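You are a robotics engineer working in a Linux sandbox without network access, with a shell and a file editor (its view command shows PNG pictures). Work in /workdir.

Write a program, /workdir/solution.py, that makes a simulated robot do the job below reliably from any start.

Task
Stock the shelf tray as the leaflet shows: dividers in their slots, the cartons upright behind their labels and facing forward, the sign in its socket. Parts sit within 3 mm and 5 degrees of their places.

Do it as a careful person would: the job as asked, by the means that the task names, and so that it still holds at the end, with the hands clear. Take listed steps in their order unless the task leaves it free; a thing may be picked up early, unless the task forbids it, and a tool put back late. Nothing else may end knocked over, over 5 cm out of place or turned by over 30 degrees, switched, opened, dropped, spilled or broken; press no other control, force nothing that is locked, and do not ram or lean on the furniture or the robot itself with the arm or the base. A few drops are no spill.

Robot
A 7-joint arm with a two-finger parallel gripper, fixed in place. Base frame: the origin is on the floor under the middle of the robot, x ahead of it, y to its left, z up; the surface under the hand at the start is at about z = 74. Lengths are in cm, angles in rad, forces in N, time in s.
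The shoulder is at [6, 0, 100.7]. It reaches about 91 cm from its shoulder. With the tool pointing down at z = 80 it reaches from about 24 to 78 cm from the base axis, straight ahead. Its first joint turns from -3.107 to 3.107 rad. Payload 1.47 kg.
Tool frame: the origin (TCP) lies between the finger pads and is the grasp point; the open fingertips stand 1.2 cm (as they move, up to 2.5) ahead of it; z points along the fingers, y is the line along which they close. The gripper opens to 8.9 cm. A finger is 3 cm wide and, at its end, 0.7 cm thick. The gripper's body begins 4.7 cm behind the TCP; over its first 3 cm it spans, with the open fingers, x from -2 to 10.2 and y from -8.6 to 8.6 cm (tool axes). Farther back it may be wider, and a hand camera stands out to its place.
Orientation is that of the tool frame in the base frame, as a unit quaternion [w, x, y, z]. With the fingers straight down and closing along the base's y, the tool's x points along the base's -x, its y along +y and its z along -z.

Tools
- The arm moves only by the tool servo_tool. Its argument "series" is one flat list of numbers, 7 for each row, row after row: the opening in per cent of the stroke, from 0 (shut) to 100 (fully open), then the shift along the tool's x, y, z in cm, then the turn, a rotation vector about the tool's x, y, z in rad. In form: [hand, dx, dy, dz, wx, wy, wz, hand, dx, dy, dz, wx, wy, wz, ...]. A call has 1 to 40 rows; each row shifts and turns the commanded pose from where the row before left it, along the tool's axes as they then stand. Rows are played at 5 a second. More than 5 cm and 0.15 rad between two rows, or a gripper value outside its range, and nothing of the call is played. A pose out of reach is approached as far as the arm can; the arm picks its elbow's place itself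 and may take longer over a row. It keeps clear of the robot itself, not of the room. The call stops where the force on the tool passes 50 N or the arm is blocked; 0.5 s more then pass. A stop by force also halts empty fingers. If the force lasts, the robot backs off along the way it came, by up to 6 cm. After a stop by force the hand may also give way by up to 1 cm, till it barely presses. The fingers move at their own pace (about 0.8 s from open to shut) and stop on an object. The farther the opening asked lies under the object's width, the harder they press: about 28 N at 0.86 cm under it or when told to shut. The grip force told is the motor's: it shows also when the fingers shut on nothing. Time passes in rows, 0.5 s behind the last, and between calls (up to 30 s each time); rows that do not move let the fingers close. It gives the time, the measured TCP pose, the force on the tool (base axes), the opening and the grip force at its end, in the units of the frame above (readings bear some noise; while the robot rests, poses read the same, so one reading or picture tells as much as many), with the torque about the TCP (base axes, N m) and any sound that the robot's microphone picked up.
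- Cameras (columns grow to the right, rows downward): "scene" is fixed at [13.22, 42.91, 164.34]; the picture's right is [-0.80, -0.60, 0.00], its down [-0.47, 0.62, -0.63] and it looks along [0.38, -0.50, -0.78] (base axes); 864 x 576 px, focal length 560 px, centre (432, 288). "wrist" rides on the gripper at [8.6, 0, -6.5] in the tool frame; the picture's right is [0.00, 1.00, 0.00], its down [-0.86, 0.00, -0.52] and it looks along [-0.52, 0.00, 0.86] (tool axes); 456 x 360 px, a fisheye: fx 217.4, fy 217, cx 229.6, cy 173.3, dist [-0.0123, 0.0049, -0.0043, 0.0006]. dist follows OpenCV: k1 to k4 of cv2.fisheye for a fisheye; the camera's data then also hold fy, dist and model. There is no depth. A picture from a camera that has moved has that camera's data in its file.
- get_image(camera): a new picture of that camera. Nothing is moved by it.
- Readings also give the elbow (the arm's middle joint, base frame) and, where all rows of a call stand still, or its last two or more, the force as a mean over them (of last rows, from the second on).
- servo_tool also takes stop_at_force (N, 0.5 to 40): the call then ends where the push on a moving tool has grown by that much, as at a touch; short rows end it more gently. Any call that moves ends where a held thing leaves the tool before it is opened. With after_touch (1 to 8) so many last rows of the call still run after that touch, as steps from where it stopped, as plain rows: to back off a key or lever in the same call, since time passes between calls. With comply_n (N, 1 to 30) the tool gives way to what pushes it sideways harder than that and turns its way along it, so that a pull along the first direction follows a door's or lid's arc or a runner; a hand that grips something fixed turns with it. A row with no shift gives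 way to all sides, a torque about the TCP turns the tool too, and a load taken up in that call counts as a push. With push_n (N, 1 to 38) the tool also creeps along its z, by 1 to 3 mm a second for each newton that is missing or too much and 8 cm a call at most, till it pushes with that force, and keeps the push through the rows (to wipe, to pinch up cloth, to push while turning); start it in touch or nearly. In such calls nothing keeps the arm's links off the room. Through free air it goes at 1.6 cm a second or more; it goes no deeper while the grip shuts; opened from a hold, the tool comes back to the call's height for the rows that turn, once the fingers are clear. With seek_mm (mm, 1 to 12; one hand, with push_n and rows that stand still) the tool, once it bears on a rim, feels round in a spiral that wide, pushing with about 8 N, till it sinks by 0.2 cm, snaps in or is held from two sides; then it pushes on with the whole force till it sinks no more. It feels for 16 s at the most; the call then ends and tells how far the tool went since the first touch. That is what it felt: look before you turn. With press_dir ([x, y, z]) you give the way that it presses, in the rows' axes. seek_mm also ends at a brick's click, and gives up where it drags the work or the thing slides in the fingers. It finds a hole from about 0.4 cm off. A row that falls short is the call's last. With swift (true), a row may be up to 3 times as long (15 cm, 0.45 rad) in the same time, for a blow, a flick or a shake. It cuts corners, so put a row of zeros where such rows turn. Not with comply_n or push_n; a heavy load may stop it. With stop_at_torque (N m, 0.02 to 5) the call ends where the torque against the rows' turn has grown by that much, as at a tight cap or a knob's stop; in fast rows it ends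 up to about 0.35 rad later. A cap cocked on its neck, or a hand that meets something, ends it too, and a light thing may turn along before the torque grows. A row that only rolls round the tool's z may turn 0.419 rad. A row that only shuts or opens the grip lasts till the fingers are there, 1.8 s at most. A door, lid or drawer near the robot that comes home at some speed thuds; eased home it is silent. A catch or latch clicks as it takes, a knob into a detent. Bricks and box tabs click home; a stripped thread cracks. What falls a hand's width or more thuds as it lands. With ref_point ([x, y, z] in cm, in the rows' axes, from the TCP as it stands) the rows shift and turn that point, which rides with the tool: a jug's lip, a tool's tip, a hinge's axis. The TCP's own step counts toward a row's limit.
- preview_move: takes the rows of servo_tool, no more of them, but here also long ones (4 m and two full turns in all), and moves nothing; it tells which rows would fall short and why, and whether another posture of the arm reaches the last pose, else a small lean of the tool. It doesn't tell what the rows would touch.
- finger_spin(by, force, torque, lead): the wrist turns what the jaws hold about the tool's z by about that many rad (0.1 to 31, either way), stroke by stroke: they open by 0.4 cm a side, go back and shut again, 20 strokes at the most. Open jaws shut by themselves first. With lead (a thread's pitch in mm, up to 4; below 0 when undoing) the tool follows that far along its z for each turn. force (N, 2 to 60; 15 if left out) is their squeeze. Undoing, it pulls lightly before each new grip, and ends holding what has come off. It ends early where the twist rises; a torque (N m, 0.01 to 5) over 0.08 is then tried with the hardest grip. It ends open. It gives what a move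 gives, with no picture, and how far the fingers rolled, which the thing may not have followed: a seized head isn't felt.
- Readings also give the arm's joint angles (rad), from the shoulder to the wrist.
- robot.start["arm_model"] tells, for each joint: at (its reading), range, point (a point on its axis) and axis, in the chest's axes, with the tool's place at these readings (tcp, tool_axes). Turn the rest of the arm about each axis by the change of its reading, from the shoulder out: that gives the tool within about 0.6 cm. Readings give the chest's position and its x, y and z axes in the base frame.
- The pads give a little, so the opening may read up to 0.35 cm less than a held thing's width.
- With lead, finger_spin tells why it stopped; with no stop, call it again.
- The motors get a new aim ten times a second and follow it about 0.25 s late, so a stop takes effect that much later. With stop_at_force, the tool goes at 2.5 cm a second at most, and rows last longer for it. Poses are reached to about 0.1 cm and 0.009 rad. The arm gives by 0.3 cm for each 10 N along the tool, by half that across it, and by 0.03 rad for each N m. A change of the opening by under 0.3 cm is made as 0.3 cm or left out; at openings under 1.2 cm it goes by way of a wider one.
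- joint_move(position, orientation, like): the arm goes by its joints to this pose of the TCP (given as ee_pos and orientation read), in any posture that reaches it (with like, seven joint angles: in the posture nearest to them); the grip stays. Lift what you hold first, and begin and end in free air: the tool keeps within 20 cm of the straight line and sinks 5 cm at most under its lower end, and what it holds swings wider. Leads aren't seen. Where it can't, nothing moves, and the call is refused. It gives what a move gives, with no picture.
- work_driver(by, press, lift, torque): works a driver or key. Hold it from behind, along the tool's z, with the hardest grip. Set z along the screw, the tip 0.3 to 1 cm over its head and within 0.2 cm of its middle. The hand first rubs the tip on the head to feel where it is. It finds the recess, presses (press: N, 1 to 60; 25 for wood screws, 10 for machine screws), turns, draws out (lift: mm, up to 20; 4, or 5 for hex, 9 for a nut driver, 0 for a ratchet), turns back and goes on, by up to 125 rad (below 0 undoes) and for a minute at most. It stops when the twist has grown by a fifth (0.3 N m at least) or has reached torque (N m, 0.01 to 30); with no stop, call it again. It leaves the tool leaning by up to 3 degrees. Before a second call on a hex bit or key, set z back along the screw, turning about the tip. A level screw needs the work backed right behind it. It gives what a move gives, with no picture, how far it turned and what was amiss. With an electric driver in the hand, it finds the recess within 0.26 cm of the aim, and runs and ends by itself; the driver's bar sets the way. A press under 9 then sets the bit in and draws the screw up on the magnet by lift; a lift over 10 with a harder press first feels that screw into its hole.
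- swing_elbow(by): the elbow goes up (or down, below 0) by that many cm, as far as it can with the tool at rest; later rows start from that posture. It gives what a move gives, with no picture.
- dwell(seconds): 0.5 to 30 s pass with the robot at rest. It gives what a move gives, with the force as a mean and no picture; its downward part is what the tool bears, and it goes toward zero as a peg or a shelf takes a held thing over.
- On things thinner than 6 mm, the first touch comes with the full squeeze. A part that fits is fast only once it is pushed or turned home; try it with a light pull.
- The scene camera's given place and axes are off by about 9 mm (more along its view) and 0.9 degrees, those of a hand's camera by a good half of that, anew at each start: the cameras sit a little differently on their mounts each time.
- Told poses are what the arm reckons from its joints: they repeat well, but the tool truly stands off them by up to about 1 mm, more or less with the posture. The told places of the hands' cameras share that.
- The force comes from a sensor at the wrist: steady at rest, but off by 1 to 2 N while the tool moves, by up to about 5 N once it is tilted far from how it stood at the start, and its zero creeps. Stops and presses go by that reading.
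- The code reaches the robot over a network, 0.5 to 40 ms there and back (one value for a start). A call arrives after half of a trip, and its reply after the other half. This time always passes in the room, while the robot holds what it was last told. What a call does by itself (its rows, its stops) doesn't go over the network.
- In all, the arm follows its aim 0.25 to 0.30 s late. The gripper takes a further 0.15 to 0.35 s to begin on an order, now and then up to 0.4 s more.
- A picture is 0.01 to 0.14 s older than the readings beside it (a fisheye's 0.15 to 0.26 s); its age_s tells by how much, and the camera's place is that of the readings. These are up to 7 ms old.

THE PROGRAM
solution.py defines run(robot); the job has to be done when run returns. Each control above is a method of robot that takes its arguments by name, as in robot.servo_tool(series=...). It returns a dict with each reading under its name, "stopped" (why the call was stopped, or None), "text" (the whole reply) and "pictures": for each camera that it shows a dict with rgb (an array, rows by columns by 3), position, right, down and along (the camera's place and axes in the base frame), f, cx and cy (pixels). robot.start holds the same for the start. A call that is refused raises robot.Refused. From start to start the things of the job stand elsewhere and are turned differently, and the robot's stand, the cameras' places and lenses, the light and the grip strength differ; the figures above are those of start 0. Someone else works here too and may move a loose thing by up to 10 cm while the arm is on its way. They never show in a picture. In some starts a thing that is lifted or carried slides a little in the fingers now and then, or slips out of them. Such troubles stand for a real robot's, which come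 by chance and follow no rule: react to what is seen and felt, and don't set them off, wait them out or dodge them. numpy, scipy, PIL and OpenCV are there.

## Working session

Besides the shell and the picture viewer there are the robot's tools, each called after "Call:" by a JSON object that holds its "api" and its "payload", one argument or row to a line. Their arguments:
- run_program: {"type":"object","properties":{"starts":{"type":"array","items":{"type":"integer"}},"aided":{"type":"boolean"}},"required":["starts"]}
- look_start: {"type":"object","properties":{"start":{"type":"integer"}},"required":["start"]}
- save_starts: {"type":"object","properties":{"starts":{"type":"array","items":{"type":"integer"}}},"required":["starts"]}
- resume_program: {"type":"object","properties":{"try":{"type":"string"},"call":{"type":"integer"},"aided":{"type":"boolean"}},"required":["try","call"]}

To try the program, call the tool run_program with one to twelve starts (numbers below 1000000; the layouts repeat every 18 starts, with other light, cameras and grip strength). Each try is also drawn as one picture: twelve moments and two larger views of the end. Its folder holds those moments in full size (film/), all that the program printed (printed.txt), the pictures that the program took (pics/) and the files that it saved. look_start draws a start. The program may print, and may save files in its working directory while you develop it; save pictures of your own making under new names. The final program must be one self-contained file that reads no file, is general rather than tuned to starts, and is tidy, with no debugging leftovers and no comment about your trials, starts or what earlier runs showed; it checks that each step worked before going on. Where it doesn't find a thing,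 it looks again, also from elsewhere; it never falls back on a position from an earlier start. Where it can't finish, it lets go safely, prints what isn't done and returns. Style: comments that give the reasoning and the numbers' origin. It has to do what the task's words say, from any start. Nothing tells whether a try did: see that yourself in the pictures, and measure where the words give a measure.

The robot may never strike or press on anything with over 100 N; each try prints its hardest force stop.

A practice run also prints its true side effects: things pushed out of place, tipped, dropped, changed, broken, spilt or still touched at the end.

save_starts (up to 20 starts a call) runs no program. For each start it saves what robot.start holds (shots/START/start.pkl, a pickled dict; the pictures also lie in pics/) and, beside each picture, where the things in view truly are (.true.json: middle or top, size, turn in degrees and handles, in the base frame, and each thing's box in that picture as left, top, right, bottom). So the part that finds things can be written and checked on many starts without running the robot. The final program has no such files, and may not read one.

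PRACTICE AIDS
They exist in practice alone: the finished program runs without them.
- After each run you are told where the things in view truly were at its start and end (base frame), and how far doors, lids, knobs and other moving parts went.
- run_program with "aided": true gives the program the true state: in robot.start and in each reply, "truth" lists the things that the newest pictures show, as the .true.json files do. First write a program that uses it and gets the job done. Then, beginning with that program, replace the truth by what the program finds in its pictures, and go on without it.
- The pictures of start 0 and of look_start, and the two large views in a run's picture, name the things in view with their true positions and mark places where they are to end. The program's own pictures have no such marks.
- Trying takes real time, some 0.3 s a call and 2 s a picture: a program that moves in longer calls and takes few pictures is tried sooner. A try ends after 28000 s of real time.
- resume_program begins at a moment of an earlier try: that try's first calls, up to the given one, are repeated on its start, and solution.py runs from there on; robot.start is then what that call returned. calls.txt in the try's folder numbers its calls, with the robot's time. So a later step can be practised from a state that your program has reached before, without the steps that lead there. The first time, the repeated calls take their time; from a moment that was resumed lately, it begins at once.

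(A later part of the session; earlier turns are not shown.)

```bash
cd /workdir && cat src/a_geometry.py src/b_models.py
```

```text
"""Stock the shelf tray: dividers, then the four rows of cartons, then the sign.

All seeing is done with the hand camera. Every thing is modelled as a few boxes
with known edges and paint. Paint templates find the things, edge fits give
their poses, and the same boxes are used to keep the hand clear of them.
Lengths are in cm, angles in rad, forces in N; poses are 4x4 matrices.
"""
import functools
import itertools
from collections import namedtuple

import cv2
import numpy as np
from scipy.ndimage import gaussian_filter1d, maximum_filter
from scipy.optimize import least_squares
from scipy.spatial import ConvexHull
from scipy.spatial.transform import Rotation

TABLE = 74.0  # height of the work surface, from the robot's description
DEG = np.pi / 180
inv = np.linalg.inv


# ---------------------------------------------------------------- geometry

def pose(x=0.0, y=0.0, z=0.0, yaw=0.0, pitch=0.0, roll=0.0):
    T = np.eye(4)
    T[:3, :3] = Rotation.from_euler("ZYX", [yaw, pitch, roll]).as_matrix()
    T[:3, 3] = x, y, z
    return T


def screw(step):
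    """The pose for a shift (first three numbers) and a rotation vector."""
    T = np.eye(4)
    T[:3, :3] = cv2.Rodrigues(np.array(step[3:], float))[0]
    T[:3, 3] = step[:3]
    return T


def unscrew(T):
    return np.r_[T[:3, 3], Rotation.from_matrix(T[:3, :3]).as_rotvec()]


def apply(T, points):
    return np.asarray(points, float) @ T[:3, :3].T + T[:3, 3]


def raised(T, height):
    return pose(z=height) @ T


def heading(T):
    return np.arctan2(T[1, 0], T[0, 0])


def wrap(angle):
    return (angle + np.pi) % (2 * np.pi) - np.pi


def apart(A, B):
    """Distance and angle between two poses."""
    step = unscrew(inv(A) @ B)
    return np.linalg.norm(step[:3]), np.linalg.norm(step[3:])


def hand_pose(x, y, z, yaw, tilt=0.0):
    """Fingers down, camera toward `yaw`; a tilt swings the fingers to the camera's side."""
    return pose(x, y, z, yaw, roll=np.pi) @ pose(pitch=tilt)


def hand_yaw(tool):
    return np.arctan2(tool[0, 1], -tool[1, 1])


def lean(tool):
    """The fingers' angle from straight down."""
    return np.arccos(np.clip(-tool[2, 2], -1, 1))


def glide(A, B, step, sweep=0.0, ease=True):
    """Poses from A to B, `step` cm and 0.13 rad apart at most.

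    `sweep` is the part of the turn that is made about the vertical, so that the
    wrist can be sent the long way round. Easing keeps corners from being cut.
    """
    rest = unscrew(inv(A) @ pose(yaw=-sweep) @ B)[3:]
    way = B[:3, 3] - A[:3, 3]
    rows = max(np.linalg.norm(way) / step, (abs(sweep) + np.linalg.norm(rest)) / 0.13)
    shares = np.linspace(0, 1, int(rows * (np.pi / 2 if ease else 1)) + 2)[1:]
    poses = []
    for s in (1 - np.cos(np.pi * shares)) / 2 if ease else shares:
        T = pose(yaw=s * sweep) @ A @ screw([0, 0, 0, *(s * rest)])
        T[:3, 3] = A[:3, 3] + s * way
        poses.append(T)
    return poses


def box(x0, x1, y0, y1, z0, z1):
    """A set of one box. Its five rows: middle, three axes, half sizes."""
    lo, hi = np.array([x0, y0, z0], float), np.array([x1, y1, z1], float)
    return np.vstack([(lo + hi) / 2, np.eye(3), abs(hi - lo) / 2])[None]


def join(*box_sets):
    return np.concatenate([np.zeros((0, 5, 3)), *box_sets])


def carry_boxes(T, boxes):
    out = boxes.copy()
    out[:, :4] = boxes[:, :4] @ T[:3, :3].T
    out[:, 0] += T[:3, 3]
    return out


def rod(a, b, radius):
    """A box round the line from a to b."""
    way = b - a
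    T = pose(*a, np.arctan2(way[1], way[0]), -np.arctan2(way[2], np.hypot(*way[:2])))
    return carry_boxes(T, box(-radius, np.linalg.norm(way) + radius, *(-radius, radius) * 2))


def swept(boxes, poses):
    return join(*(carry_boxes(T, boxes) for T in poses))


def corners(boxes):
    signs = np.array(list(itertools.product((-1, 1), repeat=3)))
    return boxes[:, None, 0] + (signs * boxes[:, None, 4]) @ boxes[:, 1:4]


def gap(A, B, enough=3.0):
    """Least gap between two sets of boxes (below 0: overlap), up to `enough`.

    By separating axes, which never overrates a gap.
    """
    reach_a, reach_b = (np.einsum("nij,ni->nj", abs(S[:, 1:4]), S[:, 4]) for S in (A, B))
    loose = abs(A[:, None, 0] - B[None, :, 0]) - reach_a[:, None] - reach_b[None]
    i, j = np.nonzero(loose.max(2) < enough)
    if len(i) == 0:
        return enough
    a, b = A[i], B[j]
    cross = np.cross(a[:, 1:4, None], b[:, None, 1:4]).reshape(-1, 9, 3)
    cross /= np.maximum(np.linalg.norm(cross, axis=2, keepdims=True), 1e-6)
    axes = np.concatenate([a[:, 1:4], b[:, 1:4], cross], 1)
    gaps = abs(axes @ (a[:, 0] - b[:, 0])[..., None])
    for s in (a, b):
        gaps -= abs(axes @ s[:, 1:4].transpose(0, 2, 1)) @ s[:, 4, :, None]
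    gaps[np.linalg.norm(axes, axis=2) < 0.5] = -np.inf
    return min(enough, gaps.max(1).min())


def screened(points, eye, boxes, grow):
    """Which points do the boxes, grown by so much, hide from the eye?"""
    if len(boxes) == 0 or len(points) == 0:
        return np.zeros(len(points), bool)
    axes, half = boxes[:, 1:4].transpose(0, 2, 1), boxes[:, None, 4] + grow
    start = (points[None] - boxes[:, None, 0]) @ axes
    way = (eye - points)[None] @ axes + 1e-9
    t0, t1 = (-half - start) / way, (half - start) / way
    enter, leave = np.minimum(t0, t1).max(2), np.maximum(t0, t1).min(2)
    return (np.maximum(enter, 0) < np.minimum(leave, 1)).any(0)


# ------------------------------------------------------------------ models
# Sizes were measured by fitting edges in close pictures. In a thing's own frame
# z is up from its underside, x points to its back and y to the customer's left.

# Paints as RGB ratios to the table's colour, which takes out light and colour cast.
BARE, WHITE, CREAM = (1.0, 1.0, 1.0), (1.55, 1.62, 1.78), (1.6, 1.66, 1.68)
TEAL, PINK, MAROON = (0.65, 1.35, 1.62), (1.6, 1.1, 1.25), (1.0, 0.5, 0.68)
BROWN, YELLOW, DARK = (0.9, 0.78, 0.68), (1.4, 1.25, 0.45), (0.4, 0.45, 0.52)


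def outline(*points):
    return [(points[i - 1], points[i]) for i in range(len(points))]


def box_edges(boxes):
    return [(c[i], c[j]) for c in corners(boxes)
            for i in range(8) for j in range(i) if i ^ j in (1, 2, 4)]


class Rest:
    """One way to lie on the table, with the paint that then faces up.

    `T` is the thing's pose over its spot on the table. `paint` lists rectangles
    (x0, x1, y0, y1, colour) in the level plane at `height`, later ones on top.
    """

    def __init__(self, T, height, paint, turn=2 * np.pi):
        self.T, self.height, self.paint, self.turn = T, height, paint, turn
        spans = np.array([p[:4] for p in paint])
        self.radius = np.hypot(abs(spans[:, :2]).max(), abs(spans[:, 2:]).max()) + 1

    def template(self, x, y):
        """Colour and weight at these points. A rim of table counts half."""
        colour = np.ones(x.shape + (3,), np.float32)
        weight = np.zeros(x.shape, np.float32)
        for grow, share in ((0.8, 0.5), (0.0, 1.0)):
            for x0, x1, y0, y1, paint in self.paint:
                inside = (x > x0 - grow) & (x < x1 + grow) & (y > y0 - grow) & (y < y1 + grow)
                weight[inside] = share
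                if not grow:
                    colour[inside] = paint
        return colour, weight


class Kind:
    """The model of one kind of thing; `rests[0]` is its upright stand.

    `pinches` lists where to take it: (frame between the pads, closing along its y;
    the thing's width there; a cost for how much worse than the best place it is).
    """

    def __init__(self, name, count, boxes, edges, rests=(), pinches=()):
        self.name, self.count, self.boxes = name, count, boxes
        self.rests, self.pinches = rests, pinches
        self.size = np.ptp(corners(boxes).reshape(-1, 3), axis=0)
        points, ways = [], []
        for a, b in np.array(edges, float):
            length = np.linalg.norm(b - a)
            n = int(np.clip(length / 0.4, 4, 24))
            margin = min(0.15, length / 4)  # corners are rounded off by blur
            along = margin + (np.arange(n) + 0.5) / n * (length - 2 * margin)
            points += [a + (b - a) * s / length for s in along]
            ways += [(b - a) / length] * n
        self.points, self.ways = np.array(points), np.array(ways)


def carton_kind(name, width, height, colour, card, field):
    """`field`: the coloured part of the lid, in half widths."""
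    w = width / 2
    boxes = box(-w, w, -w, w, 0, height)
    x0, x1, y0, y1 = w * np.array(field)
    lid = outline((x0, y0, height), (x0, y1, height), (x1, y1, height), (x1, y0, height))
    borders = [(a, b) for a, b in lid if abs(np.add(a, b)[:2]).max() < 1.9 * w]
    upright = Rest(pose(), height, [(-w, w, -w, w, card), (x0, x1, y0, y1, colour)])
    pinches = [(pose(z=height - depth, yaw=yaw), width, cost)
               for depth, cost in ((1.7, 0), (1.0, 1.0), (0.1, 2.5)) for yaw in (0, np.pi / 2)]
    return Kind(name, 3, boxes, box_edges(boxes) + borders, [upright], pinches)


def divider_kind():
    """A plate of 16.4 x 1.2 x 6 with 2 cm cut off both upper corners."""
    cut = box(-1.414, 1.414, -0.6, 0.6, -1.414, 1.414)
    boxes = join(box(-8.2, 8.2, -0.6, 0.6, 0, 4), box(-6.2, 6.2, -0.6, 0.6, 0, 6),
                 *(carry_boxes(pose(x, 0, 4, pitch=np.pi / 4), cut) for x in (-6.2, 6.2)))
    shape = [(-8.2, 0), (8.2, 0), (8.2, 4), (6.2, 6), (-6.2, 6), (-8.2, 4)]
    edges = [((x, -0.6, z), (x, 0.6, z)) for x, z in shape]
    for y in (-0.6, 0.6):
        edges += outline(*((x, y, z) for x, z in shape))
    upright = Rest(pose(), 6, [(-7.2, 7.2, -0.6, 0.6, WHITE)], np.pi)
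    pinches = [(pose(x, 0, 6 - depth), 1.2, cost + 0.3 * abs(x))
               for depth, cost in ((1.7, 0), (1.0, 0.6), (0.4, 2.0)) for x in (0, -2, 2, -4, 4)]
    return Kind("divider", 5, boxes, edges, [upright], pinches)


def sign_kind():
    """Foot, post and plate; it is printed alike on both sides."""
    boxes = join(box(-1.8, 1.8, -2.4, 2.4, 0, 2), box(-0.4, 0.4, -0.8, 0.8, 2, 12.1),
                 box(-0.2, 0.2, -5, 5, 12.1, 16.5))
    upright = Rest(pose(), 16.5, [(-0.25, 0.25, -5, 5, YELLOW)], np.pi)
    return Kind("sign", 1, boxes, box_edges(boxes), [upright], [(pose(z=14.6, yaw=np.pi / 2), 0.4, 0)])


FLOOR = 0.6                            # top of the tray's floor
SLOTS = (12.8, 6.4, 0.0, -6.4, -12.8)  # y of the five slots, each 1.28 wide
ROWS = (9.6, 3.2, -3.2, -9.6)          # y of the rows between them
SOCKET = 10.85                         # x of the socket's middle; it is 3.68 x 4.86


def tray_kind():
    boxes, edges, paint = [box(-8.3, 8.3, -14.6, 14.6, 0, FLOOR)], [], []
    cuts = [14.6, *(y + side for y in SLOTS for side in (0.64, -0.64)), -14.6]
    for s in (-1, 1):  # front and back wall, with the dark blocks that form the slots
        boxes.append(box(s * 8.32, s * 8.67, -14.6, 14.6, 0, 3.16))
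        for y1, y0 in zip(cuts[::2], cuts[1::2]):
            boxes.append(box(s * 7.5, s * 8.32, y0, y1, FLOOR, 3.0))
            paint.append((s * 7.9 - 0.5, s * 7.9 + 0.5, y0, y1, DARK))
            edges += outline((s * 7.5, y0, FLOOR), (s * 7.5, y1, FLOOR),
                             (s * 7.5, y1, 3.0), (s * 7.5, y0, 3.0))
            edges += [((s * 8.32, y, FLOOR), (s * 8.32, y, 3.0)) for y in (y0, y1)]
            edges.append(((s * 8.32, y0 + 0.2, 3.16), (s * 8.32, y1 - 0.2, 3.16)))
    ramp = pose(-10.95, 0, 1.09, pitch=-42 * DEG)  # carries the labels, 3.09 high
    boxes.append(carry_boxes(ramp, box(-0.3, 3.09, -14.6, 14.6, -0.7, 0)))
    for y, colour in zip(ROWS, (TEAL, PINK, YELLOW, MAROON)):
        label = [(0, y - 2.91, 0), (0, y + 2.91, 0), (3.09, y + 2.91, 0), (3.09, y - 2.91, 0)]
        edges += outline(*apply(ramp, label))
        edges.append(apply(ramp, [(1.45, y - 2.6, 0), (1.45, y + 2.6, 0)]))
        paint += [(-9.9, -8.7, y - 2.9, y + 2.9, colour), (-10.8, -9.9, y - 2.7, y + 2.7, WHITE)]
    x0, x1, y = SOCKET - 1.84, SOCKET + 1.84, 2.43
    boxes += [box(x0 - 0.3, x0, -y, y, 0, 2.2), box(x1, x1 + 0.3, -y, y, 0, 2.2),
              box(x0 - 0.3, x1 + 0.3, y, y + 0.3, 0, 2.2), box(x0 - 0.3, x1 + 0.3, -y, -y - 0.3, 0, 2.2)]
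    for rim, z in ((0, FLOOR), (0.3, 2.38)):
        edges += outline((x0 - rim, -y - rim, z), (x1 + rim, -y - rim, z),
                         (x1 + rim, y + rim, z), (x0 - rim, y + rim, z))[:3 if rim else 4]
    return Kind("tray", 1, join(*boxes), edges, [Rest(pose(), 2.8, paint)])


BOARD = pose(z=0.5, pitch=30 * DEG)  # the leaflet's face, 42 x 30, leans back from its foot


def leaflet_kind():
    """Only an obstacle: the board and the sheet that it stands on."""
    boxes = join(carry_boxes(BOARD, box(0, 0.5, -21, 21, 0, 30)), box(0.5, 19.5, -21, 21, 0, 0.5))
    edges = outline(*apply(BOARD, [(0, -21, 0), (0, 21, 0), (0, 21, 30), (0, -21, 30)]))
    return Kind("leaflet", 1, boxes, edges, [Rest(pose(), 0, [(0, 19.5, -21, 21, CREAM)])])


TRAY, LEAFLET, DIVIDER, SIGN = tray_kind(), leaflet_kind(), divider_kind(), sign_kind()
CARTONS = (  # in the order of the labels and of the leaflet's steps
    carton_kind("multivitamin carton", 4.5, 11.0, TEAL, WHITE, (-0.23, 1, -1, 1)),
    carton_kind("ascorbic acid carton", 4.4, 11.4, PINK, WHITE, (-0.23, 1, -1, 1)),
    carton_kind("cough syrup carton", 4.7, 10.7, BROWN, CREAM, (-0.31, 0.31, -1, 1)),
    carton_kind("allergy syrup carton", 4.6, 10.7, MAROON, WHITE, (-1, 1, 0.39, 1)))
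COUGH = CARTONS[2]
PARTS = (DIVIDER, *CARTONS, SIGN)


def places(kind):
    """Where the leaflet wants the parts of a kind, in the tray's frame."""
    if kind is DIVIDER:
        return [pose(0, y, FLOOR) for y in SLOTS]
    if kind is SIGN:
        return [pose(SOCKET, 0, FLOOR)]
    # A row is 15 long and holds three; the widest cartons keep 0.22 off its ends. The ends
    # come first: they can be taken by any faces, the middle one only by its sides.
    end = min(5.0, 7.5 - kind.size[0] / 2 - 0.22)
    return [pose(x, ROWS[CARTONS.index(kind)], FLOOR) for x in (end, -end, 0)]


def alike(kind, T):
    """The poses that look the same as T."""
    return [T] if kind in CARTONS else [T, T @ pose(yaw=np.pi)]


def fingertip(opening):
    """How far the tips stand ahead of the TCP: they swing on 5.5 cm links."""
    return np.sqrt(5.5 ** 2 - (opening / 2 - 0.9) ** 2) - 3.0


def hand_boxes(opening, camera=True):
    """Fingers, linkage, body, wrist and camera in the tool frame."""
    tip, half = fingertip(opening), opening / 2
    steps = ((0, 1.8, 0.7), (1.8, 3.9, 1.2), (3.9, 5.0, 1.8), (5.0, 5.8, 2.5),
             (5.8, 6.8, 3.3), (6.8, 12, 4.3))  # (from, to) behind the tip, thickness
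    boxes = [box(-1.5, 1.5, s * half, s * (half + thick), tip - far, tip - near)
             for near, far, thick in steps for s in (-1, 1)]
    boxes += [box(-2, 2, -5, 5, -7.7, -4.7), box(-3.5, 3.5, -5, 5, -11, -7.7),
              box(-5, 5, -5, 5, -25, -11)]
    if camera:
        boxes += [box(6.3, 10.2, -2, 2, -9.5, -4.7), box(2, 9, -1, 1, -14, -8)]
    return join(*boxes)


class Thing:
    def __init__(self, kind, T, rest=None):
        self.kind, self.T, self.rest = kind, T, rest or kind.rests[0]
        self.faced = False  # whether its front has been told from its back
        self.home = None    # its place in the tray, once it has been put there

    def set_at(self, T):
        """Give it a new pose, which is one of its ways to rest."""
        self.T, self.rest = T, max(self.kind.rests, key=lambda rest: rest.T[2, :3] @ T[2, :3])

    @property
    def boxes(self):
        return carry_boxes(self.T, self.kind.boxes)

    @property
    def spot(self):
        """The level frame on the table over which it rests."""
        return self.T @ inv(self.rest.T)

    @property
    def xy(self):
        return self.spot[:2, 3]


def boxes_of(things, but=None):
    return join(*(t.boxes for t in things if t is not but))
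```

```bash
cd /workdir && cat src/c_vision.py
```

```text
# ------------------------------------------------------------------ vision

def sample(image, uv, how=cv2.INTER_LINEAR):
    flat = uv.reshape(-1, 2).astype(np.float32)
    rows = -(-len(flat) // 1024)  # cv2.remap takes no very long rows
    grid = np.resize(flat, (max(rows, 1), 1024, 2))
    values = cv2.remap(image, grid[..., 0], grid[..., 1], how)
    return values.reshape(-1, *image.shape[2:])[:len(flat)].reshape(uv.shape[:-1] + image.shape[2:])


def level_grid(x0, x1, y0, y1, z, step):
    x, y = np.meshgrid(np.arange(x0, x1, step), np.arange(y0, y1, step), indexing="ij")
    return np.dstack([x, y, np.full_like(x, z)])


def shades(ratio):
    """Brightness, red-green and yellow-blue; hue counts double, as glare spares it."""
    mix = np.array([[1 / 3, 2, 0], [1 / 3, -2, 1.5], [1 / 3, 0, -1.5]], np.float32)
    return ratio @ mix


class View:
    """A picture of the hand's fisheye camera, with the pose it was taken from."""

    def __init__(self, picture, tool, opening, mount):
        self.picture, self.tool = picture, tool
        self.told = np.eye(4)
        axes = np.array([picture[k] for k in ("right", "down", "along")]).T
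        self.told[:3, :3] = Rotation.from_matrix(axes).as_matrix()
        self.told[:3, 3] = picture["position"]
        self.remount(mount)
        self.hand = carry_boxes(tool, hand_boxes(opening, camera=False)[:-1])
        rgb = picture["rgb"].astype(np.float32)
        rows, columns = np.indices(rgb.shape[:2])
        # The image circle ends near 1.07 focal lengths; the rim is dark and soft.
        usable = np.hypot(columns - picture["cx"], rows - picture["cy"]) < 1.02 * picture["f"]
        self.usable = np.pad(usable[5:-5, 5:-5], 5).astype(np.float32)
        # The table fills most of the work area, so the median there is its colour.
        spots = level_grid(28, 80, -60, 60, TABLE, 1.5).reshape(-1, 3)
        seen = sample(rgb, self.project(spots[self.sees(spots)]))
        self.ratio = rgb / np.median(seen if len(seen) > 50 else rgb[usable], axis=0)
        self.shades = shades(self.ratio)

    def remount(self, mount):
        """`mount`: how the camera truly sits, as a screw from its told pose."""
        camera = self.told @ screw(mount)
        self.eye, self.axes = camera[:3, 3], camera[:3, :3]

    def project(self, points):
        p, local = self.picture, (points - self.eye) @ self.axes
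        off = np.hypot(local[..., 0], local[..., 1]) + 1e-9
        angle = np.arctan2(off, local[..., 2])
        bent = angle * np.polyval([*p["dist"][::-1], 1], np.minimum(angle, 1.3) ** 2)
        return local[..., :2] * (bent / off)[..., None] * (p["f"], p["fy"]) + (p["cx"], p["cy"])

    def sees(self, points, others=join()):
        ok = sample(self.usable, self.project(points)) > 0.99
        ok[ok] = ~screened(points[ok], self.eye, join(self.hand, others), 0.15)
        return ok

    def edges_of(self, kind, T, others):
        """The model's edge points in sight: indices, pixels, directions across."""
        points = apply(T, kind.points)
        index = np.flatnonzero(self.sees(points, others))
        index = index[~screened(points[index], self.eye, carry_boxes(T, kind.boxes), -0.02)]
        uv = self.project(points[index])
        way = self.project(points[index] + 0.01 * kind.ways[index] @ T[:3, :3].T) - uv
        way /= np.linalg.norm(way, axis=1, keepdims=True) + 1e-12
        return index, uv, way[:, ::-1] * (-1, 1)

    def contrast(self, uv, across, reach):
        """Colour change per pixel on lines across edges, in quarter pixel steps."""
        steps = np.arange(-reach - 2, reach + 2.1, 0.25)
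        along = across[:, ::-1] * (1, -1)
        lines = uv[:, None] + across[:, None] * steps[:, None]
        colour = sum(sample(self.ratio, lines + k * along[:, None], cv2.INTER_CUBIC)
                     for k in (-1.5, -0.5, 0.5, 1.5))
        return steps, np.linalg.norm(gaussian_filter1d(colour, 2.5, axis=1, order=1), axis=2)

    def snap(self, uv, across, reach):
        """How far across each point a clear edge lies; nan where there is none."""
        if len(uv) == 0:
            return np.zeros(0)
        steps, change = self.contrast(uv, across, reach)
        left, middle, right = change[:, :-2], change[:, 1:-1], change[:, 2:]
        steps = steps[1:-1]
        # Grain changes the colour by some 0.02 per pixel.
        peaks = middle * ((middle >= left) & (middle > right) & (middle > 0.04) & (abs(steps) <= reach))
        best = (peaks * np.exp(-(steps / reach) ** 2)).argmax(1)
        a, b, c, peak = (v[np.arange(len(uv)), best] for v in (left, middle, right, peaks))
        shift = steps[best] + 0.125 * (a - c) / np.minimum(a - 2 * b + c, -1e-9)
        return np.where(peak > 0, shift, np.nan)


def gather_edges(view, kind, T, others, reach):
    """Pairs of model points and the picture's edges next to them."""
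    index, uv, across = view.edges_of(kind, T, others)
    shift = view.snap(uv, across, reach)
    ok = ~np.isnan(shift)
    return kind.points[index[ok]], (uv + across * shift[:, None])[ok], across[ok], len(index)


def edge_misfit(T, views, found):
    return np.concatenate([((view.project(apply(T, points)) - uv) * across).sum(1)
                           for view, (points, uv, across, _) in zip(views, found)])


def refine(misfit, x, doubt, width):
    """Least squares that discounts misfits over `width` pixels and expects x within its `doubt`."""
    def residuals(x):
        off = misfit(x)
        return np.r_[np.sign(off) * width * np.sqrt(np.log1p((off / width) ** 2)), x / doubt]

    return least_squares(residuals, x, x_scale=np.minimum(doubt, 1), max_nfev=10).x


def fit_edges(kind, place, free, views, others, reaches=(4, 2.5, 1.5)):
    """Fit the pose `place(x)` to the pictures; x are `free` numbers, each expected within about 1.

    Gives the pose and the share of the model's edges that the pictures bear out.
    """
    x = np.zeros(free)
    for reach in reaches:
        found = [gather_edges(v, kind, place(x), others, reach) for v in views]

        def misfit(x):
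            T = place(x)
            off = [((v.project(apply(T, p)) - uv) * across).sum(1)
                   for v, (p, uv, across, _) in zip(views, found)]
            return np.concatenate([*off, x])

        result = least_squares(misfit, x, loss="cauchy", f_scale=reach / 3, max_nfev=8)
        x = result.x
    borne_out = (abs(result.fun[:-free]) < 0.8).sum()
    return place(x), borne_out / max(sum(f[3] for f in found), 20)


def on_table(thing):
    """Poses near the thing's own that keep it resting: shift and turn (by 10 cm of arc)."""
    spot, rest = thing.spot, thing.rest.T
    return lambda x: spot @ screw([x[0], x[1], 0, 0, 0, x[2] / 10]) @ rest


def best_start(kind, place, starts, views, others, blur):
    """Of many trial poses, the one whose edges best meet those in the pictures."""
    poses = np.array([place(x) for x in starts])
    score = np.zeros(len(poses))
    for view in views:
        index, _, across = view.edges_of(kind, place(0 * starts[0]), others)
        smooth = cv2.GaussianBlur(view.ratio, (0, 0), 1.0)
        gx, gy = (cv2.Sobel(smooth, -1, *d, scale=1 / 8) for d in ((1, 0), (0, 1)))
        tensor = np.dstack([(gx * gx).sum(2), (2 * gx * gy).sum(2), (gy * gy).sum(2)])
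        tensor /= tensor[..., :1] + tensor[..., 2:] + 0.04 ** 2  # faint and strong edges alike
        tensor = cv2.GaussianBlur(tensor, (0, 0), blur)
        points = kind.points[index] @ poses[:, :3, :3].transpose(0, 2, 1) + poses[:, None, :3, 3]
        x, y = across.T
        # Change across the edge counts for it, change along it against.
        facing = np.c_[x * x - y * y, 2 * x * y, y * y - x * x]
        score += (sample(tensor, view.project(points)) * facing).sum((1, 2))
    best = starts[score.argmax()]
    return lambda x: place(best + x)


def likeness(thing, view, others):
    """How well the paint on top matches (1 at best), or None if it can't be seen."""
    rest, r = thing.rest, thing.rest.radius
    grid = level_grid(-r, r, -r, r, rest.height, max(0.2, r / 40)).reshape(-1, 3)
    colour, weight = rest.template(grid[:, 0], grid[:, 1])
    points, wanted, weight = apply(thing.spot, grid[weight > 0]), shades(colour[weight > 0]), weight[weight > 0]
    way = view.eye - points.mean(0)
    if way[2] < 0.55 * np.linalg.norm(way) or np.linalg.norm(way) > 55:
        return None
    ok = view.sees(points, others)
    if weight[ok].sum() < 0.7 * weight.sum():
        return None
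    seen, wanted, weight = sample(view.shades, view.project(points[ok])), wanted[ok], weight[ok]
    weight = weight / weight.sum()
    for values in (seen, wanted):
        values[:, 0] -= weight @ values[:, 0]
    return similarity(weight @ (seen * wanted).sum(1), weight @ (seen ** 2).sum(1),
                      weight @ (wanted ** 2).sum(1))


def similarity(product, seen, wanted):
    """A correlation that also marks down a pattern much fainter than the wanted one."""
    return product / np.sqrt((np.maximum(seen, 0) + 0.1 * wanted) * wanted / 1.1)


def mean_likeness(thing, views, others):
    scores = [s for s in (likeness(thing, v, others) for v in views) if s is not None]
    return np.mean(scores) if scores else None


def candidates(kind, rest, views, count):
    """Likely poses: the paint is sought in the views' mean picture of its plane.

    What lies in that plane comes out sharp there, all else is smeared.
    """
    step = 0.3 if rest.radius < 10 else 0.5
    grid = level_grid(15, 100, -75, 75, TABLE + rest.height, step)
    points = grid.reshape(-1, 3)
    total, weights = np.zeros((len(points), 3)), np.zeros(len(points))
    for view in views:
        way = view.eye - points
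        steep = way[:, 2] / np.linalg.norm(way, axis=1)
        ok = steep > 0.55
        ok[ok] = view.sees(points[ok])
        total[ok] += sample(view.shades, view.project(points[ok])) * steep[ok, None] ** 4
        weights[ok] += steep[ok] ** 4
    seen = (total / (weights[:, None] + 1e-9)).reshape(grid.shape).astype(np.float32)
    unseen = (weights == 0).reshape(grid.shape[:2]).astype(np.float32)
    energy = (seen ** 2).sum(2)
    n = int(rest.radius / step) + 1
    x, y = np.meshgrid(*[np.arange(-n, n + 1) * step] * 2, indexing="ij")
    best, best_yaw = np.zeros(energy.shape), np.zeros(energy.shape)
    for yaw in np.arange(-rest.turn / 2, rest.turn / 2, 2 * step / rest.radius):
        c, s = np.cos(yaw), np.sin(yaw)
        colour, weight = rest.template(c * x + s * y, c * y - s * x)
        weight /= weight.sum()
        wanted = shades(colour)
        wanted[..., 0] -= (weight * wanted[..., 0]).sum()
        product = sum(cv2.filter2D(seen[..., k], -1, weight * wanted[..., k]) for k in range(3))
        spread = cv2.filter2D(energy, -1, weight) - cv2.filter2D(seen[..., 0], -1, weight) ** 2
        score = similarity(product, spread, (weight * (wanted ** 2).sum(2)).sum())
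        best_yaw[score > best] = yaw
        best = np.maximum(best, score)
    best[cv2.dilate(unseen, np.ones((9, 9))) > 0] = 0
    i, j = np.nonzero((best == maximum_filter(best, int(3 / step))) & (best > 0.3))
    order = np.argsort(-best[i, j])[:count]
    return [Thing(kind, pose(*grid[a, b, :2], TABLE, best_yaw[a, b]) @ rest.T, rest)
            for a, b in zip(i[order], j[order])]


def near_views(thing, views, count=4):
    """The nearest views that have the thing in sight."""
    middle = thing.boxes[:, 0].mean(0)
    views = [v for v in views if v.sees(apply(thing.T, thing.kind.points)).mean() > 0.4]
    return sorted(views, key=lambda v: np.linalg.norm(v.eye - middle))[:count]


def settle(thing, views, others):
    """Refit a resting thing; gives the share of its edges that are borne out.

    That is over 0.55 where the thing is, and under 0.45 where it is not.
    """
    views = near_views(thing, views)
    if not views:
        return 0.0
    place = on_table(thing)
    T, share = fit_edges(thing.kind, place, 3, views, others)
    if share < 0.7 or max(thing.kind.size[:2]) > 8:  # a long thing matches well even if off along itself
        spans = [np.arange(-7, 8) if size > 8 else np.arange(-3, 4) for size in (*thing.kind.size[:2], 0)]
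        starts = 0.3 * np.array(list(itertools.product(*spans)))
        wide = fit_edges(thing.kind, best_start(thing.kind, place, starts, views, others, 1.5), 3, views, others)
        T, share = wide if wide[1] > share + 0.02 else (T, share)
    thing.T = T
    return share


def calibrate(tray, views, others, mount):
    """Fit the camera's seat on the hand together with the tray's pose.

    The tray stands still while the hand turns, which shows the seat's error. Views from
    two heights tell a shift from a tilt, and the known table height fixes the rest.
    """
    place, x = on_table(tray), np.r_[0, 0, 0, mount]
    doubt = np.array([30, 30, 30, 0.5, 0.5, 0.8, 0.01, 0.01, 0.01])  # told errors: 5 mm, 0.5 degrees
    for reach in (10, 10, 7, 5, 3, 2, 1.5):
        found = [gather_edges(v, TRAY, place(x), others, reach) for v in views]

        def misfit(x):
            for view in views:
                view.remount(x[3:])
            return edge_misfit(place(x), views, found)

        # A wide search pairs many points wrongly, so it is given less say.
        x = refine(misfit, x, doubt / reach ** 1.5, reach / 3)
        off = misfit(x)
    tray.T = place(x)
    return x[3:], (abs(off) < 0.8).sum() / max(sum(f[3] for f in found), 20)


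def find_leaflet(tray, views):
    """Seek the board behind the tray by its white margin on the darker table."""
    rim = [(y, 0, 0, 1) for y in range(-18, 19, 4)]
    rim += [(21 * s, z, -s, 0) for s in (-1, 1) for z in range(2, 20, 4)]
    trials = np.array([tray.spot @ pose(x, y, 0, yaw * DEG) for x in np.arange(12, 34, 1.0)
                       for y in np.arange(-18, 19, 1.5) for yaw in range(-36, 37, 3)])
    score = np.zeros(len(trials))
    for view in views:
        sides = []
        for inward in (0.9, -1.5):
            points = apply(BOARD, [(0, y + inward * dy, z + inward * dz) for y, z, dy, dz in rim])
            uv = view.project(points @ trials[:, :3, :3].transpose(0, 2, 1) + trials[:, None, :3, 3])
            clear = (sample(view.usable, uv) > 0.99) & (uv[..., 1] < view.picture["cy"] + 25)  # over the fingers
            sides.append(np.where(clear, sample(view.shades[..., 0].copy(), uv), np.nan))
        score += np.nansum(np.tanh((sides[0] - sides[1]) / 0.3), axis=1)
    leaflet = Thing(LEAFLET, trials[score.argmax()])
    leaflet.T, share = fit_edges(LEAFLET, on_table(leaflet), 3, views, join(), (9, 6, 4, 2))
    return leaflet, share


def honeycomb(carton, views, others):
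    """Votes for (above 0) or against the cough carton facing as it is thought to.

    Its lid looks alike both ways round, but only its front has the yellow honeycomb.
    """
    width, _, height = carton.kind.size
    patch = [(-width / 2, y, height - z) for y in np.linspace(-1.2, 1.2, 5) for z in np.linspace(2.4, 5.2, 6)]
    votes = 0.0
    for view, side in itertools.product(views, (1, -1)):
        points = apply(carton.T, np.multiply(patch, (side, 1, 1)))
        way = view.eye - points.mean(0)
        frontal = -side * way @ carton.T[:3, 0] / np.linalg.norm(way)
        ok = view.sees(points, others)
        if frontal > 0.2 and ok.mean() > 0.5:
            red, _, blue = sample(view.ratio, view.project(points[ok])).mean(0)
            # (red - blue) / (red + blue) is near 0.35 on the honeycomb and 0.03 on plain card.
            votes += side * frontal * np.clip(((red - blue) / (red + blue) - 0.17) / 0.12, -1, 1)
    return votes
```

```bash
cd /workdir && cat src/d_arm.py src/e_scene.py
```

```text
# --------------------------------------------------------------------- arm

class Trouble(Exception):
    """Things are not as they were thought to be; the table must be looked over anew."""


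def tool_pose(reply):
    T = pose(*reply["ee_pos"])
    T[:3, :3] = Rotation.from_quat(np.roll(reply["orientation"], -1)).as_matrix()
    return T


class Joints:
    """The arm's geometry, to know beforehand what it reaches."""

    def __init__(self, start):
        model, chest = start["arm_model"], pose(*start["chest position"])
        chest[:3, :3] = np.transpose(start["chest axes"])
        tool = pose(*model["tcp"])
        tool[:3, :3] = np.transpose(model["tool_axes"])
        self.at, self.tool = np.array(model["at"]), chest @ tool
        self.points = apply(chest, model["point"])
        self.axes = np.array(model["axis"]) @ chest[:3, :3].T
        self.axes /= np.linalg.norm(self.axes, axis=1, keepdims=True)
        self.low, self.high = np.transpose(model["range"]) + [[0.2], [-0.2]]
        self.low[3] = 0.65  # with a straighter elbow the arm follows badly

    def forward(self, angles):
        T, points, axes = np.eye(4), [], []
        for point, axis, turn in zip(self.points, self.axes, angles - self.at):
            points.append(apply(T, point))
            axes.append(T[:3, :3] @ axis)
            joint = screw([0, 0, 0, *(axis * turn)])
            joint[:3, 3] = point - joint[:3, :3] @ point
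            T = T @ joint
        return T @ self.tool, np.array(points), np.array(axes)

    def bearing(self, T):
        """Direction and distance of a pose from the first joint's axis."""
        x, y = T[:2, 3] - self.points[0, :2]
        return np.arctan2(y, x), np.hypot(x, y)

    def solve(self, T):
        """Joint angles for a tool pose with the elbow up, or None."""
        azimuth = self.bearing(T)[0]
        angles = np.array([azimuth, 0.3, 0, 1.5, 0, 1.2, wrap(azimuth - hand_yaw(T))])
        for _ in range(20):
            now, points, axes = self.forward(angles)
            turn = cv2.Rodrigues(T[:3, :3] @ now[:3, :3].T)[0].ravel()
            miss = np.r_[T[:3, 3] - now[:3, 3], 30 * turn]
            if np.linalg.norm(miss) < 0.1:
                angles[6] = wrap(angles[6])
                return angles if ((angles > self.low) & (angles < self.high)).all() else None
            slope = np.c_[np.cross(axes, now[:3, 3] - points), 30 * axes]
            slope[2] = 0  # the upper arm stays unrolled
            step = np.linalg.solve(slope @ slope.T + np.eye(7), slope @ miss)
            angles += step / max(1, abs(step).max() / 0.6)
        return None

    def links(self, angles):
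        """Boxes round the forearm and the wrist."""
        tool, points, _ = self.forward(angles)
        return join(rod(points[3], points[5], 5.5), rod(points[5], apply(tool, (0, 0, -25)), 5))


class Arm:
    """Moves the tool. Rows add to the pose last commanded, so that is kept as `aim`."""

    STROKE = 8.9

    def __init__(self, robot):
        self.robot, self.joints = robot, Joints(robot.start)
        self.note(robot.start)
        self.aim, self.asked = self.tool, self.STROKE

    def note(self, reply):
        self.tool, self.opening = tool_pose(reply), reply["grip_width"]
        self.angles, self.elbow = np.array(reply["joint angles"]), reply["elbow"]
        return reply

    def play(self, poses, **options):
        """Go through these poses, one per row; gives the reason for a stop, if any."""
        for first in range(0, len(poses), 40):
            series = []
            for T in poses[first:first + 40]:
                series += [100 * (self.asked / self.STROKE), *unscrew(inv(self.aim) @ T)]
                self.aim = T
            stopped = self.note(self.robot.servo_tool(series=[float(v) for v in series], **options))["stopped"]
            shift, turn = apart(self.aim, self.tool)
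            if stopped or shift > 0.8 or turn > 0.05:
                self.aim = self.tool
                return stopped or "fell short"
        return None

    def follow(self, poses):
        stopped = self.play(poses)
        if stopped:
            raise Trouble(f"the arm stopped: {stopped}")

    def steer(self, target, within, point=(0, 0, 0)):
        """Come to a near pose, so that `point` (tool frame) is `within` so much of its plumb line.

        The joints stick until the aim is about 1 mm ahead, so what is missing is added to it.
        """
        self.follow(glide(self.aim, target, 1.5))
        for _ in range(4):
            miss = (apply(target, point) - apply(self.tool, point)) * (1, 1, 0)
            turn = unscrew(inv(self.tool) @ target)[3:]
            turn *= np.linalg.norm(turn) > 0.6 * DEG
            if np.linalg.norm(miss) < within and not turn.any():
                break
            about = pose(*point)
            self.aim = pose(*(-0.6 * miss)) @ target @ about @ screw([0, 0, 0, *(-0.6 * turn)]) @ inv(about)
            self.follow([target])

    def feel(self, target, force=5):
        """Go to the target unless something is touched first; gives the way that is left.

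        A stop acts 0.25 s late and the arm gives 0.3 cm per 10 N, so at 1 to 1.7 cm/s
        a touch ends 8 to 14 N over the force asked for.
        """
        step = np.clip(apart(self.aim, target)[0] / 38, 0.2, 0.34)
        stopped = self.play(glide(self.aim, target, step, ease=False), stop_at_force=force)
        return np.linalg.norm(target[:3, 3] - self.tool[:3, 3]) if stopped else 0.0

    def rise(self, height):
        self.follow(glide(self.aim, raised(self.aim, height), 2))

    def grip(self, opening):
        self.asked = float(np.clip(opening, 0, self.STROKE))
        self.play([self.aim])

    def picture(self):
        # A picture is up to 0.26 s older than the readings, so the arm rests first.
        self.note(self.robot.dwell(seconds=0.5))
        return self.robot.get_image(camera="wrist")["pictures"]["wrist"]

    def is_free(self, T, boxes, obstacles, margin):
        """Can the tool stand at T with these boxes, and the arm, clear of the obstacles?"""
        if gap(carry_boxes(T, boxes), obstacles, margin) < margin:
            return False
        angles = self.joints.solve(T)
        return angles is not None and gap(self.joints.links(angles), obstacles) > 1

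    def travel(self, target, obstacles, load=join(), margin=1.5):
        """Up, across at the least height that is clear, and down to the target."""
        angles = self.joints.solve(target)
        if angles is None:
            raise Trouble("a pose is out of reach")
        # The last joint can't turn all the way round, which decides the way to turn.
        sweep = self.joints.bearing(target)[0] - self.joints.bearing(self.aim)[0] - angles[6] + self.angles[6]
        sweep += wrap(hand_yaw(target) - hand_yaw(self.aim) - sweep)
        boxes, start = join(hand_boxes(self.asked if len(load) == 0 else self.opening), load), self.aim
        for lift, bow in itertools.product((0, 2, 4, 6, 9, 12, 15, 19), (0, 8, 16)):
            height = max(start[2, 3], target[2, 3]) + lift
            first, last = (raised(T, height - T[2, 3]) for T in (start, target))
            across = glide(first, last, 4 - bow / 8, sweep)
            length = np.linalg.norm(last[:2, 3] - first[:2, 3]) + 1e-6
            for T in across:  # bowed toward the robot, the way leads round the leaflet
                T[0, 3] -= min(bow, length / 2) * np.sin(np.pi * np.linalg.norm(T[:2, 3] - first[:2, 3]) / length)
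            if gap(swept(boxes, [first, *across]), obstacles, margin) >= margin:
                break
        else:
            raise Trouble("no way is free")
        up, down = (glide(a, b, 2.5) if apart(a, b)[0] > 0.01 else [] for a, b in ((start, first), (last, target)))
        self.follow(up + across + down)
        if self.elbow[2] < self.joints.forward(angles)[1][3, 2] - 1.5:  # rows let it drift to the side
            self.note(self.robot.swing_elbow(by=25))


# ------------------------------------------------------------------- scene

GROUND = box(10, 120, -90, 90, TABLE - 5, TABLE)
HIGH = TABLE + 29  # the leaflet, at 26.5, is the tallest thing


class Scene:
    """What stands where, kept up to date with the hand camera."""

    def __init__(self, arm):
        self.arm, self.mount = arm, np.zeros(6)
        self.tray, self.leaflet, self.parts = None, None, []
        self.surveys = 0

    def boxes(self, *but):
        return join(*(t.boxes for t in (self.tray, self.leaflet, *self.parts) if t and t not in but))

    def missing(self, kind):
        return kind.count - sum(t.kind is kind for t in self.parts)

    def look(self):
        picture = self.arm.picture()
        return View(picture, self.arm.tool, self.arm.opening, self.mount)

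    def tour(self, poses):
        """Pictures from those of the poses that the open hand can get to."""
        views, obstacles = [], self.boxes()
        for T in poses:
            if self.arm.is_free(T, hand_boxes(Arm.STROKE), obstacles, 3):
                self.arm.travel(T, obstacles)
                if self.arm.asked < Arm.STROKE:
                    self.arm.grip(Arm.STROKE)
                views.append(self.look())
        return views

    def overview(self):
        """Two arcs of views that cover the arm's reach; each time from new places."""
        self.surveys += 1
        shift, (x, y, _) = 11 * np.sin(2.4 * (self.surveys - 1)), self.arm.joints.points[0]
        poses = []
        for reach, tilt, azimuths in ((56, 35, (-44, -22, 0, 22, 44)), (42, 8, (48, 24, 0, -24, -48))):
            for azimuth in (np.add(azimuths, shift)) * DEG:
                poses.append(hand_pose(x + reach * np.cos(azimuth), y + reach * np.sin(azimuth),
                                       HIGH, azimuth, tilt * DEG))
        return self.tour(poses)

    def round_about(self, xy, height, yaws, tilt=10 * DEG):
        """Poses from which the camera looks at a spot of the table from these sides."""
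        poses = []
        for yaw in yaws:
            T = hand_pose(0, 0, TABLE + height, yaw, tilt)
            eye, along = apply(T, (8.6, 0, -6.5)), T[:3, :3] @ (-0.52, 0, 0.86)  # as the camera is mounted
            T[:2, 3] = xy - (eye + along * (TABLE + 4 - eye[2]) / along[2])[:2]
            poses.append(T)
        return poses

    def survey(self):
        """Look the table over: find the tray and the leaflet, and account for every part."""
        views = self.overview()
        tray = self.tray and Thing(TRAY, self.tray.T)
        moved = not tray or settle(tray, views, self.boxes(self.tray)) < 0.4 or apart(tray.T, self.tray.T)[0] > 0.4
        if moved:
            self.find_tray(views)
        leaflet, share = find_leaflet(self.tray, views)
        if share > 0.5:
            self.leaflet = leaflet
        elif not self.leaflet:
            raise Trouble("the leaflet was not found")
        # Cartons hide the dividers in the tray, and hem them in.
        stocked = any(t.home is not None for t in self.parts if t.kind in CARTONS) and not moved
        self.parts = [t for t in self.parts
                      if (stocked and t.kind is DIVIDER and t.home is not None) or self.confirm(t, views, tolerant=True)]
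        self.search(views)
        if moved:  # close views with the hand turned far round pin down the camera's seat
            close = self.tour(self.round_about(self.tray.xy, 22, np.array([-140, -70, 0, 70, 140]) * DEG))
            self.seat_camera(self.tray, close + near_views(self.tray, views), views + close)
            views += close
            for thing in self.parts:
                settle(thing, views, self.boxes(thing))
        self.search(views)
        for thing in self.parts:
            if thing.kind is COUGH and not thing.faced:
                self.find_front(thing, views)

    def seat_camera(self, tray, views, all_views):
        mount, share = calibrate(tray, views, self.boxes(self.tray), self.mount)
        if share > 0.6:
            self.tray, self.mount = tray, mount
        for view in all_views:
            view.remount(self.mount)
        return share > 0.6

    def find_tray(self, views):
        for tray in candidates(TRAY, TRAY.rests[0], views, 4):
            near = near_views(tray, views, 7)
            if near and self.seat_camera(tray, near, views):
                return
        raise Trouble("the tray was not found")

    def in_tray(self, spot):
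        x, y, _ = apply(inv(self.tray.T), spot[:3, 3])
        return bool((abs(x) < 8.3 and abs(y) < 14.6) or np.hypot(x - SOCKET, y) < 1)

    def score(self, thing, views):
        """Refit a thing; gives how well its edges and its paint agree, each up to 1."""
        others = self.boxes(thing)
        share = settle(thing, views, others)
        paint = mean_likeness(thing, near_views(thing, views), others)
        # The paint is matched with a rim of bare table round it, which it lacks in the tray.
        if paint is None or self.in_tray(thing.spot):
            paint = 0.6 + 0.2 * (paint or 0)
        return share, paint

    def confirm(self, thing, views, tolerant=False):
        """Is it still about there? If `tolerant`, an earlier, closer fit is kept."""
        before = thing.T
        share, paint = self.score(thing, views)
        good = share > 0.5 and paint > 0.3
        shift, turn = apart(before, thing.T)
        if not good or (tolerant and shift < 0.3 and turn < 4 * DEG):
            thing.T = before
        return good

    def search(self, views):
        """Seek the parts that are not accounted for, the best matches first."""
        found = []
        for kind in (k for k in PARTS if self.missing(k)):
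            guesses = [Thing(kind, self.tray.T @ P) for P in places(kind)]
            for rest in kind.rests:
                guesses += candidates(kind, rest, views, kind.count + 3)
            for thing in guesses:
                thing.T = raised(thing.T, TABLE + FLOOR * self.in_tray(thing.spot) - thing.spot[2, 3])
                if gap(thing.boxes, self.boxes()) > -1:
                    found.append((*self.score(thing, views), thing))
        for share, paint, thing in sorted(found, key=lambda f: -f[0] * f[1]):
            if share > 0.55 and share * paint > 0.42 and self.missing(thing.kind):
                if gap(thing.boxes, self.boxes()) > -0.3:
                    self.parts.append(thing)

    def find_front(self, carton, views):
        votes = honeycomb(carton, views, self.boxes(carton))
        yaws = heading(carton.spot) + np.array([0, 180, 40, 220, -40, 140]) * DEG
        for T in self.round_about(carton.xy, 21, yaws, 0):
            if abs(votes) < 0.4:
                votes += honeycomb(carton, self.tour([T]), self.boxes(carton))
        if votes < 0:
            carton.T = carton.T @ pose(yaw=np.pi)
            carton.rest = carton.kind.rests[0]
        carton.faced = abs(votes) >= 0.4

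    def check_round(self, view, middle, but):
        """Make sure that the parts in plain sight near a spot have not been moved."""
        for thing in self.parts:
            others = self.boxes(thing)
            if thing is not but and thing.home is None and np.linalg.norm(thing.xy - middle) < 15:
                paint = likeness(thing, view, others)
                if paint is not None and paint < 0.62 and not self.confirm(thing, [view]):
                    raise Trouble(f"one {thing.kind.name} is not where it was")

    def check_tray(self, view):
        """Its pose is best known from the close views of the survey; only see that it still holds."""
        others = self.boxes(self.tray)
        if len(view.edges_of(TRAY, self.tray.T, others)[0]) > 150:
            T, share = fit_edges(TRAY, on_table(self.tray), 3, [view], others)
            if share < 0.55 or apart(T, self.tray.T)[0] > 0.6:
                raise Trouble("the tray is not where it was")

    def inspect(self):
        """Measure the cartons and the sign in the tray once more, from all round; gives them."""
        views = self.tour(self.round_about(self.tray.xy, 24, np.array([140, 70, 0, -70, -140]) * DEG))
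        things = [t for t in self.parts if t.home is not None and t.kind is not DIVIDER]
        for thing in things:
            if not self.confirm(thing, views):
                raise Trouble(f"one {thing.kind.name} has left its place")
        return things
```

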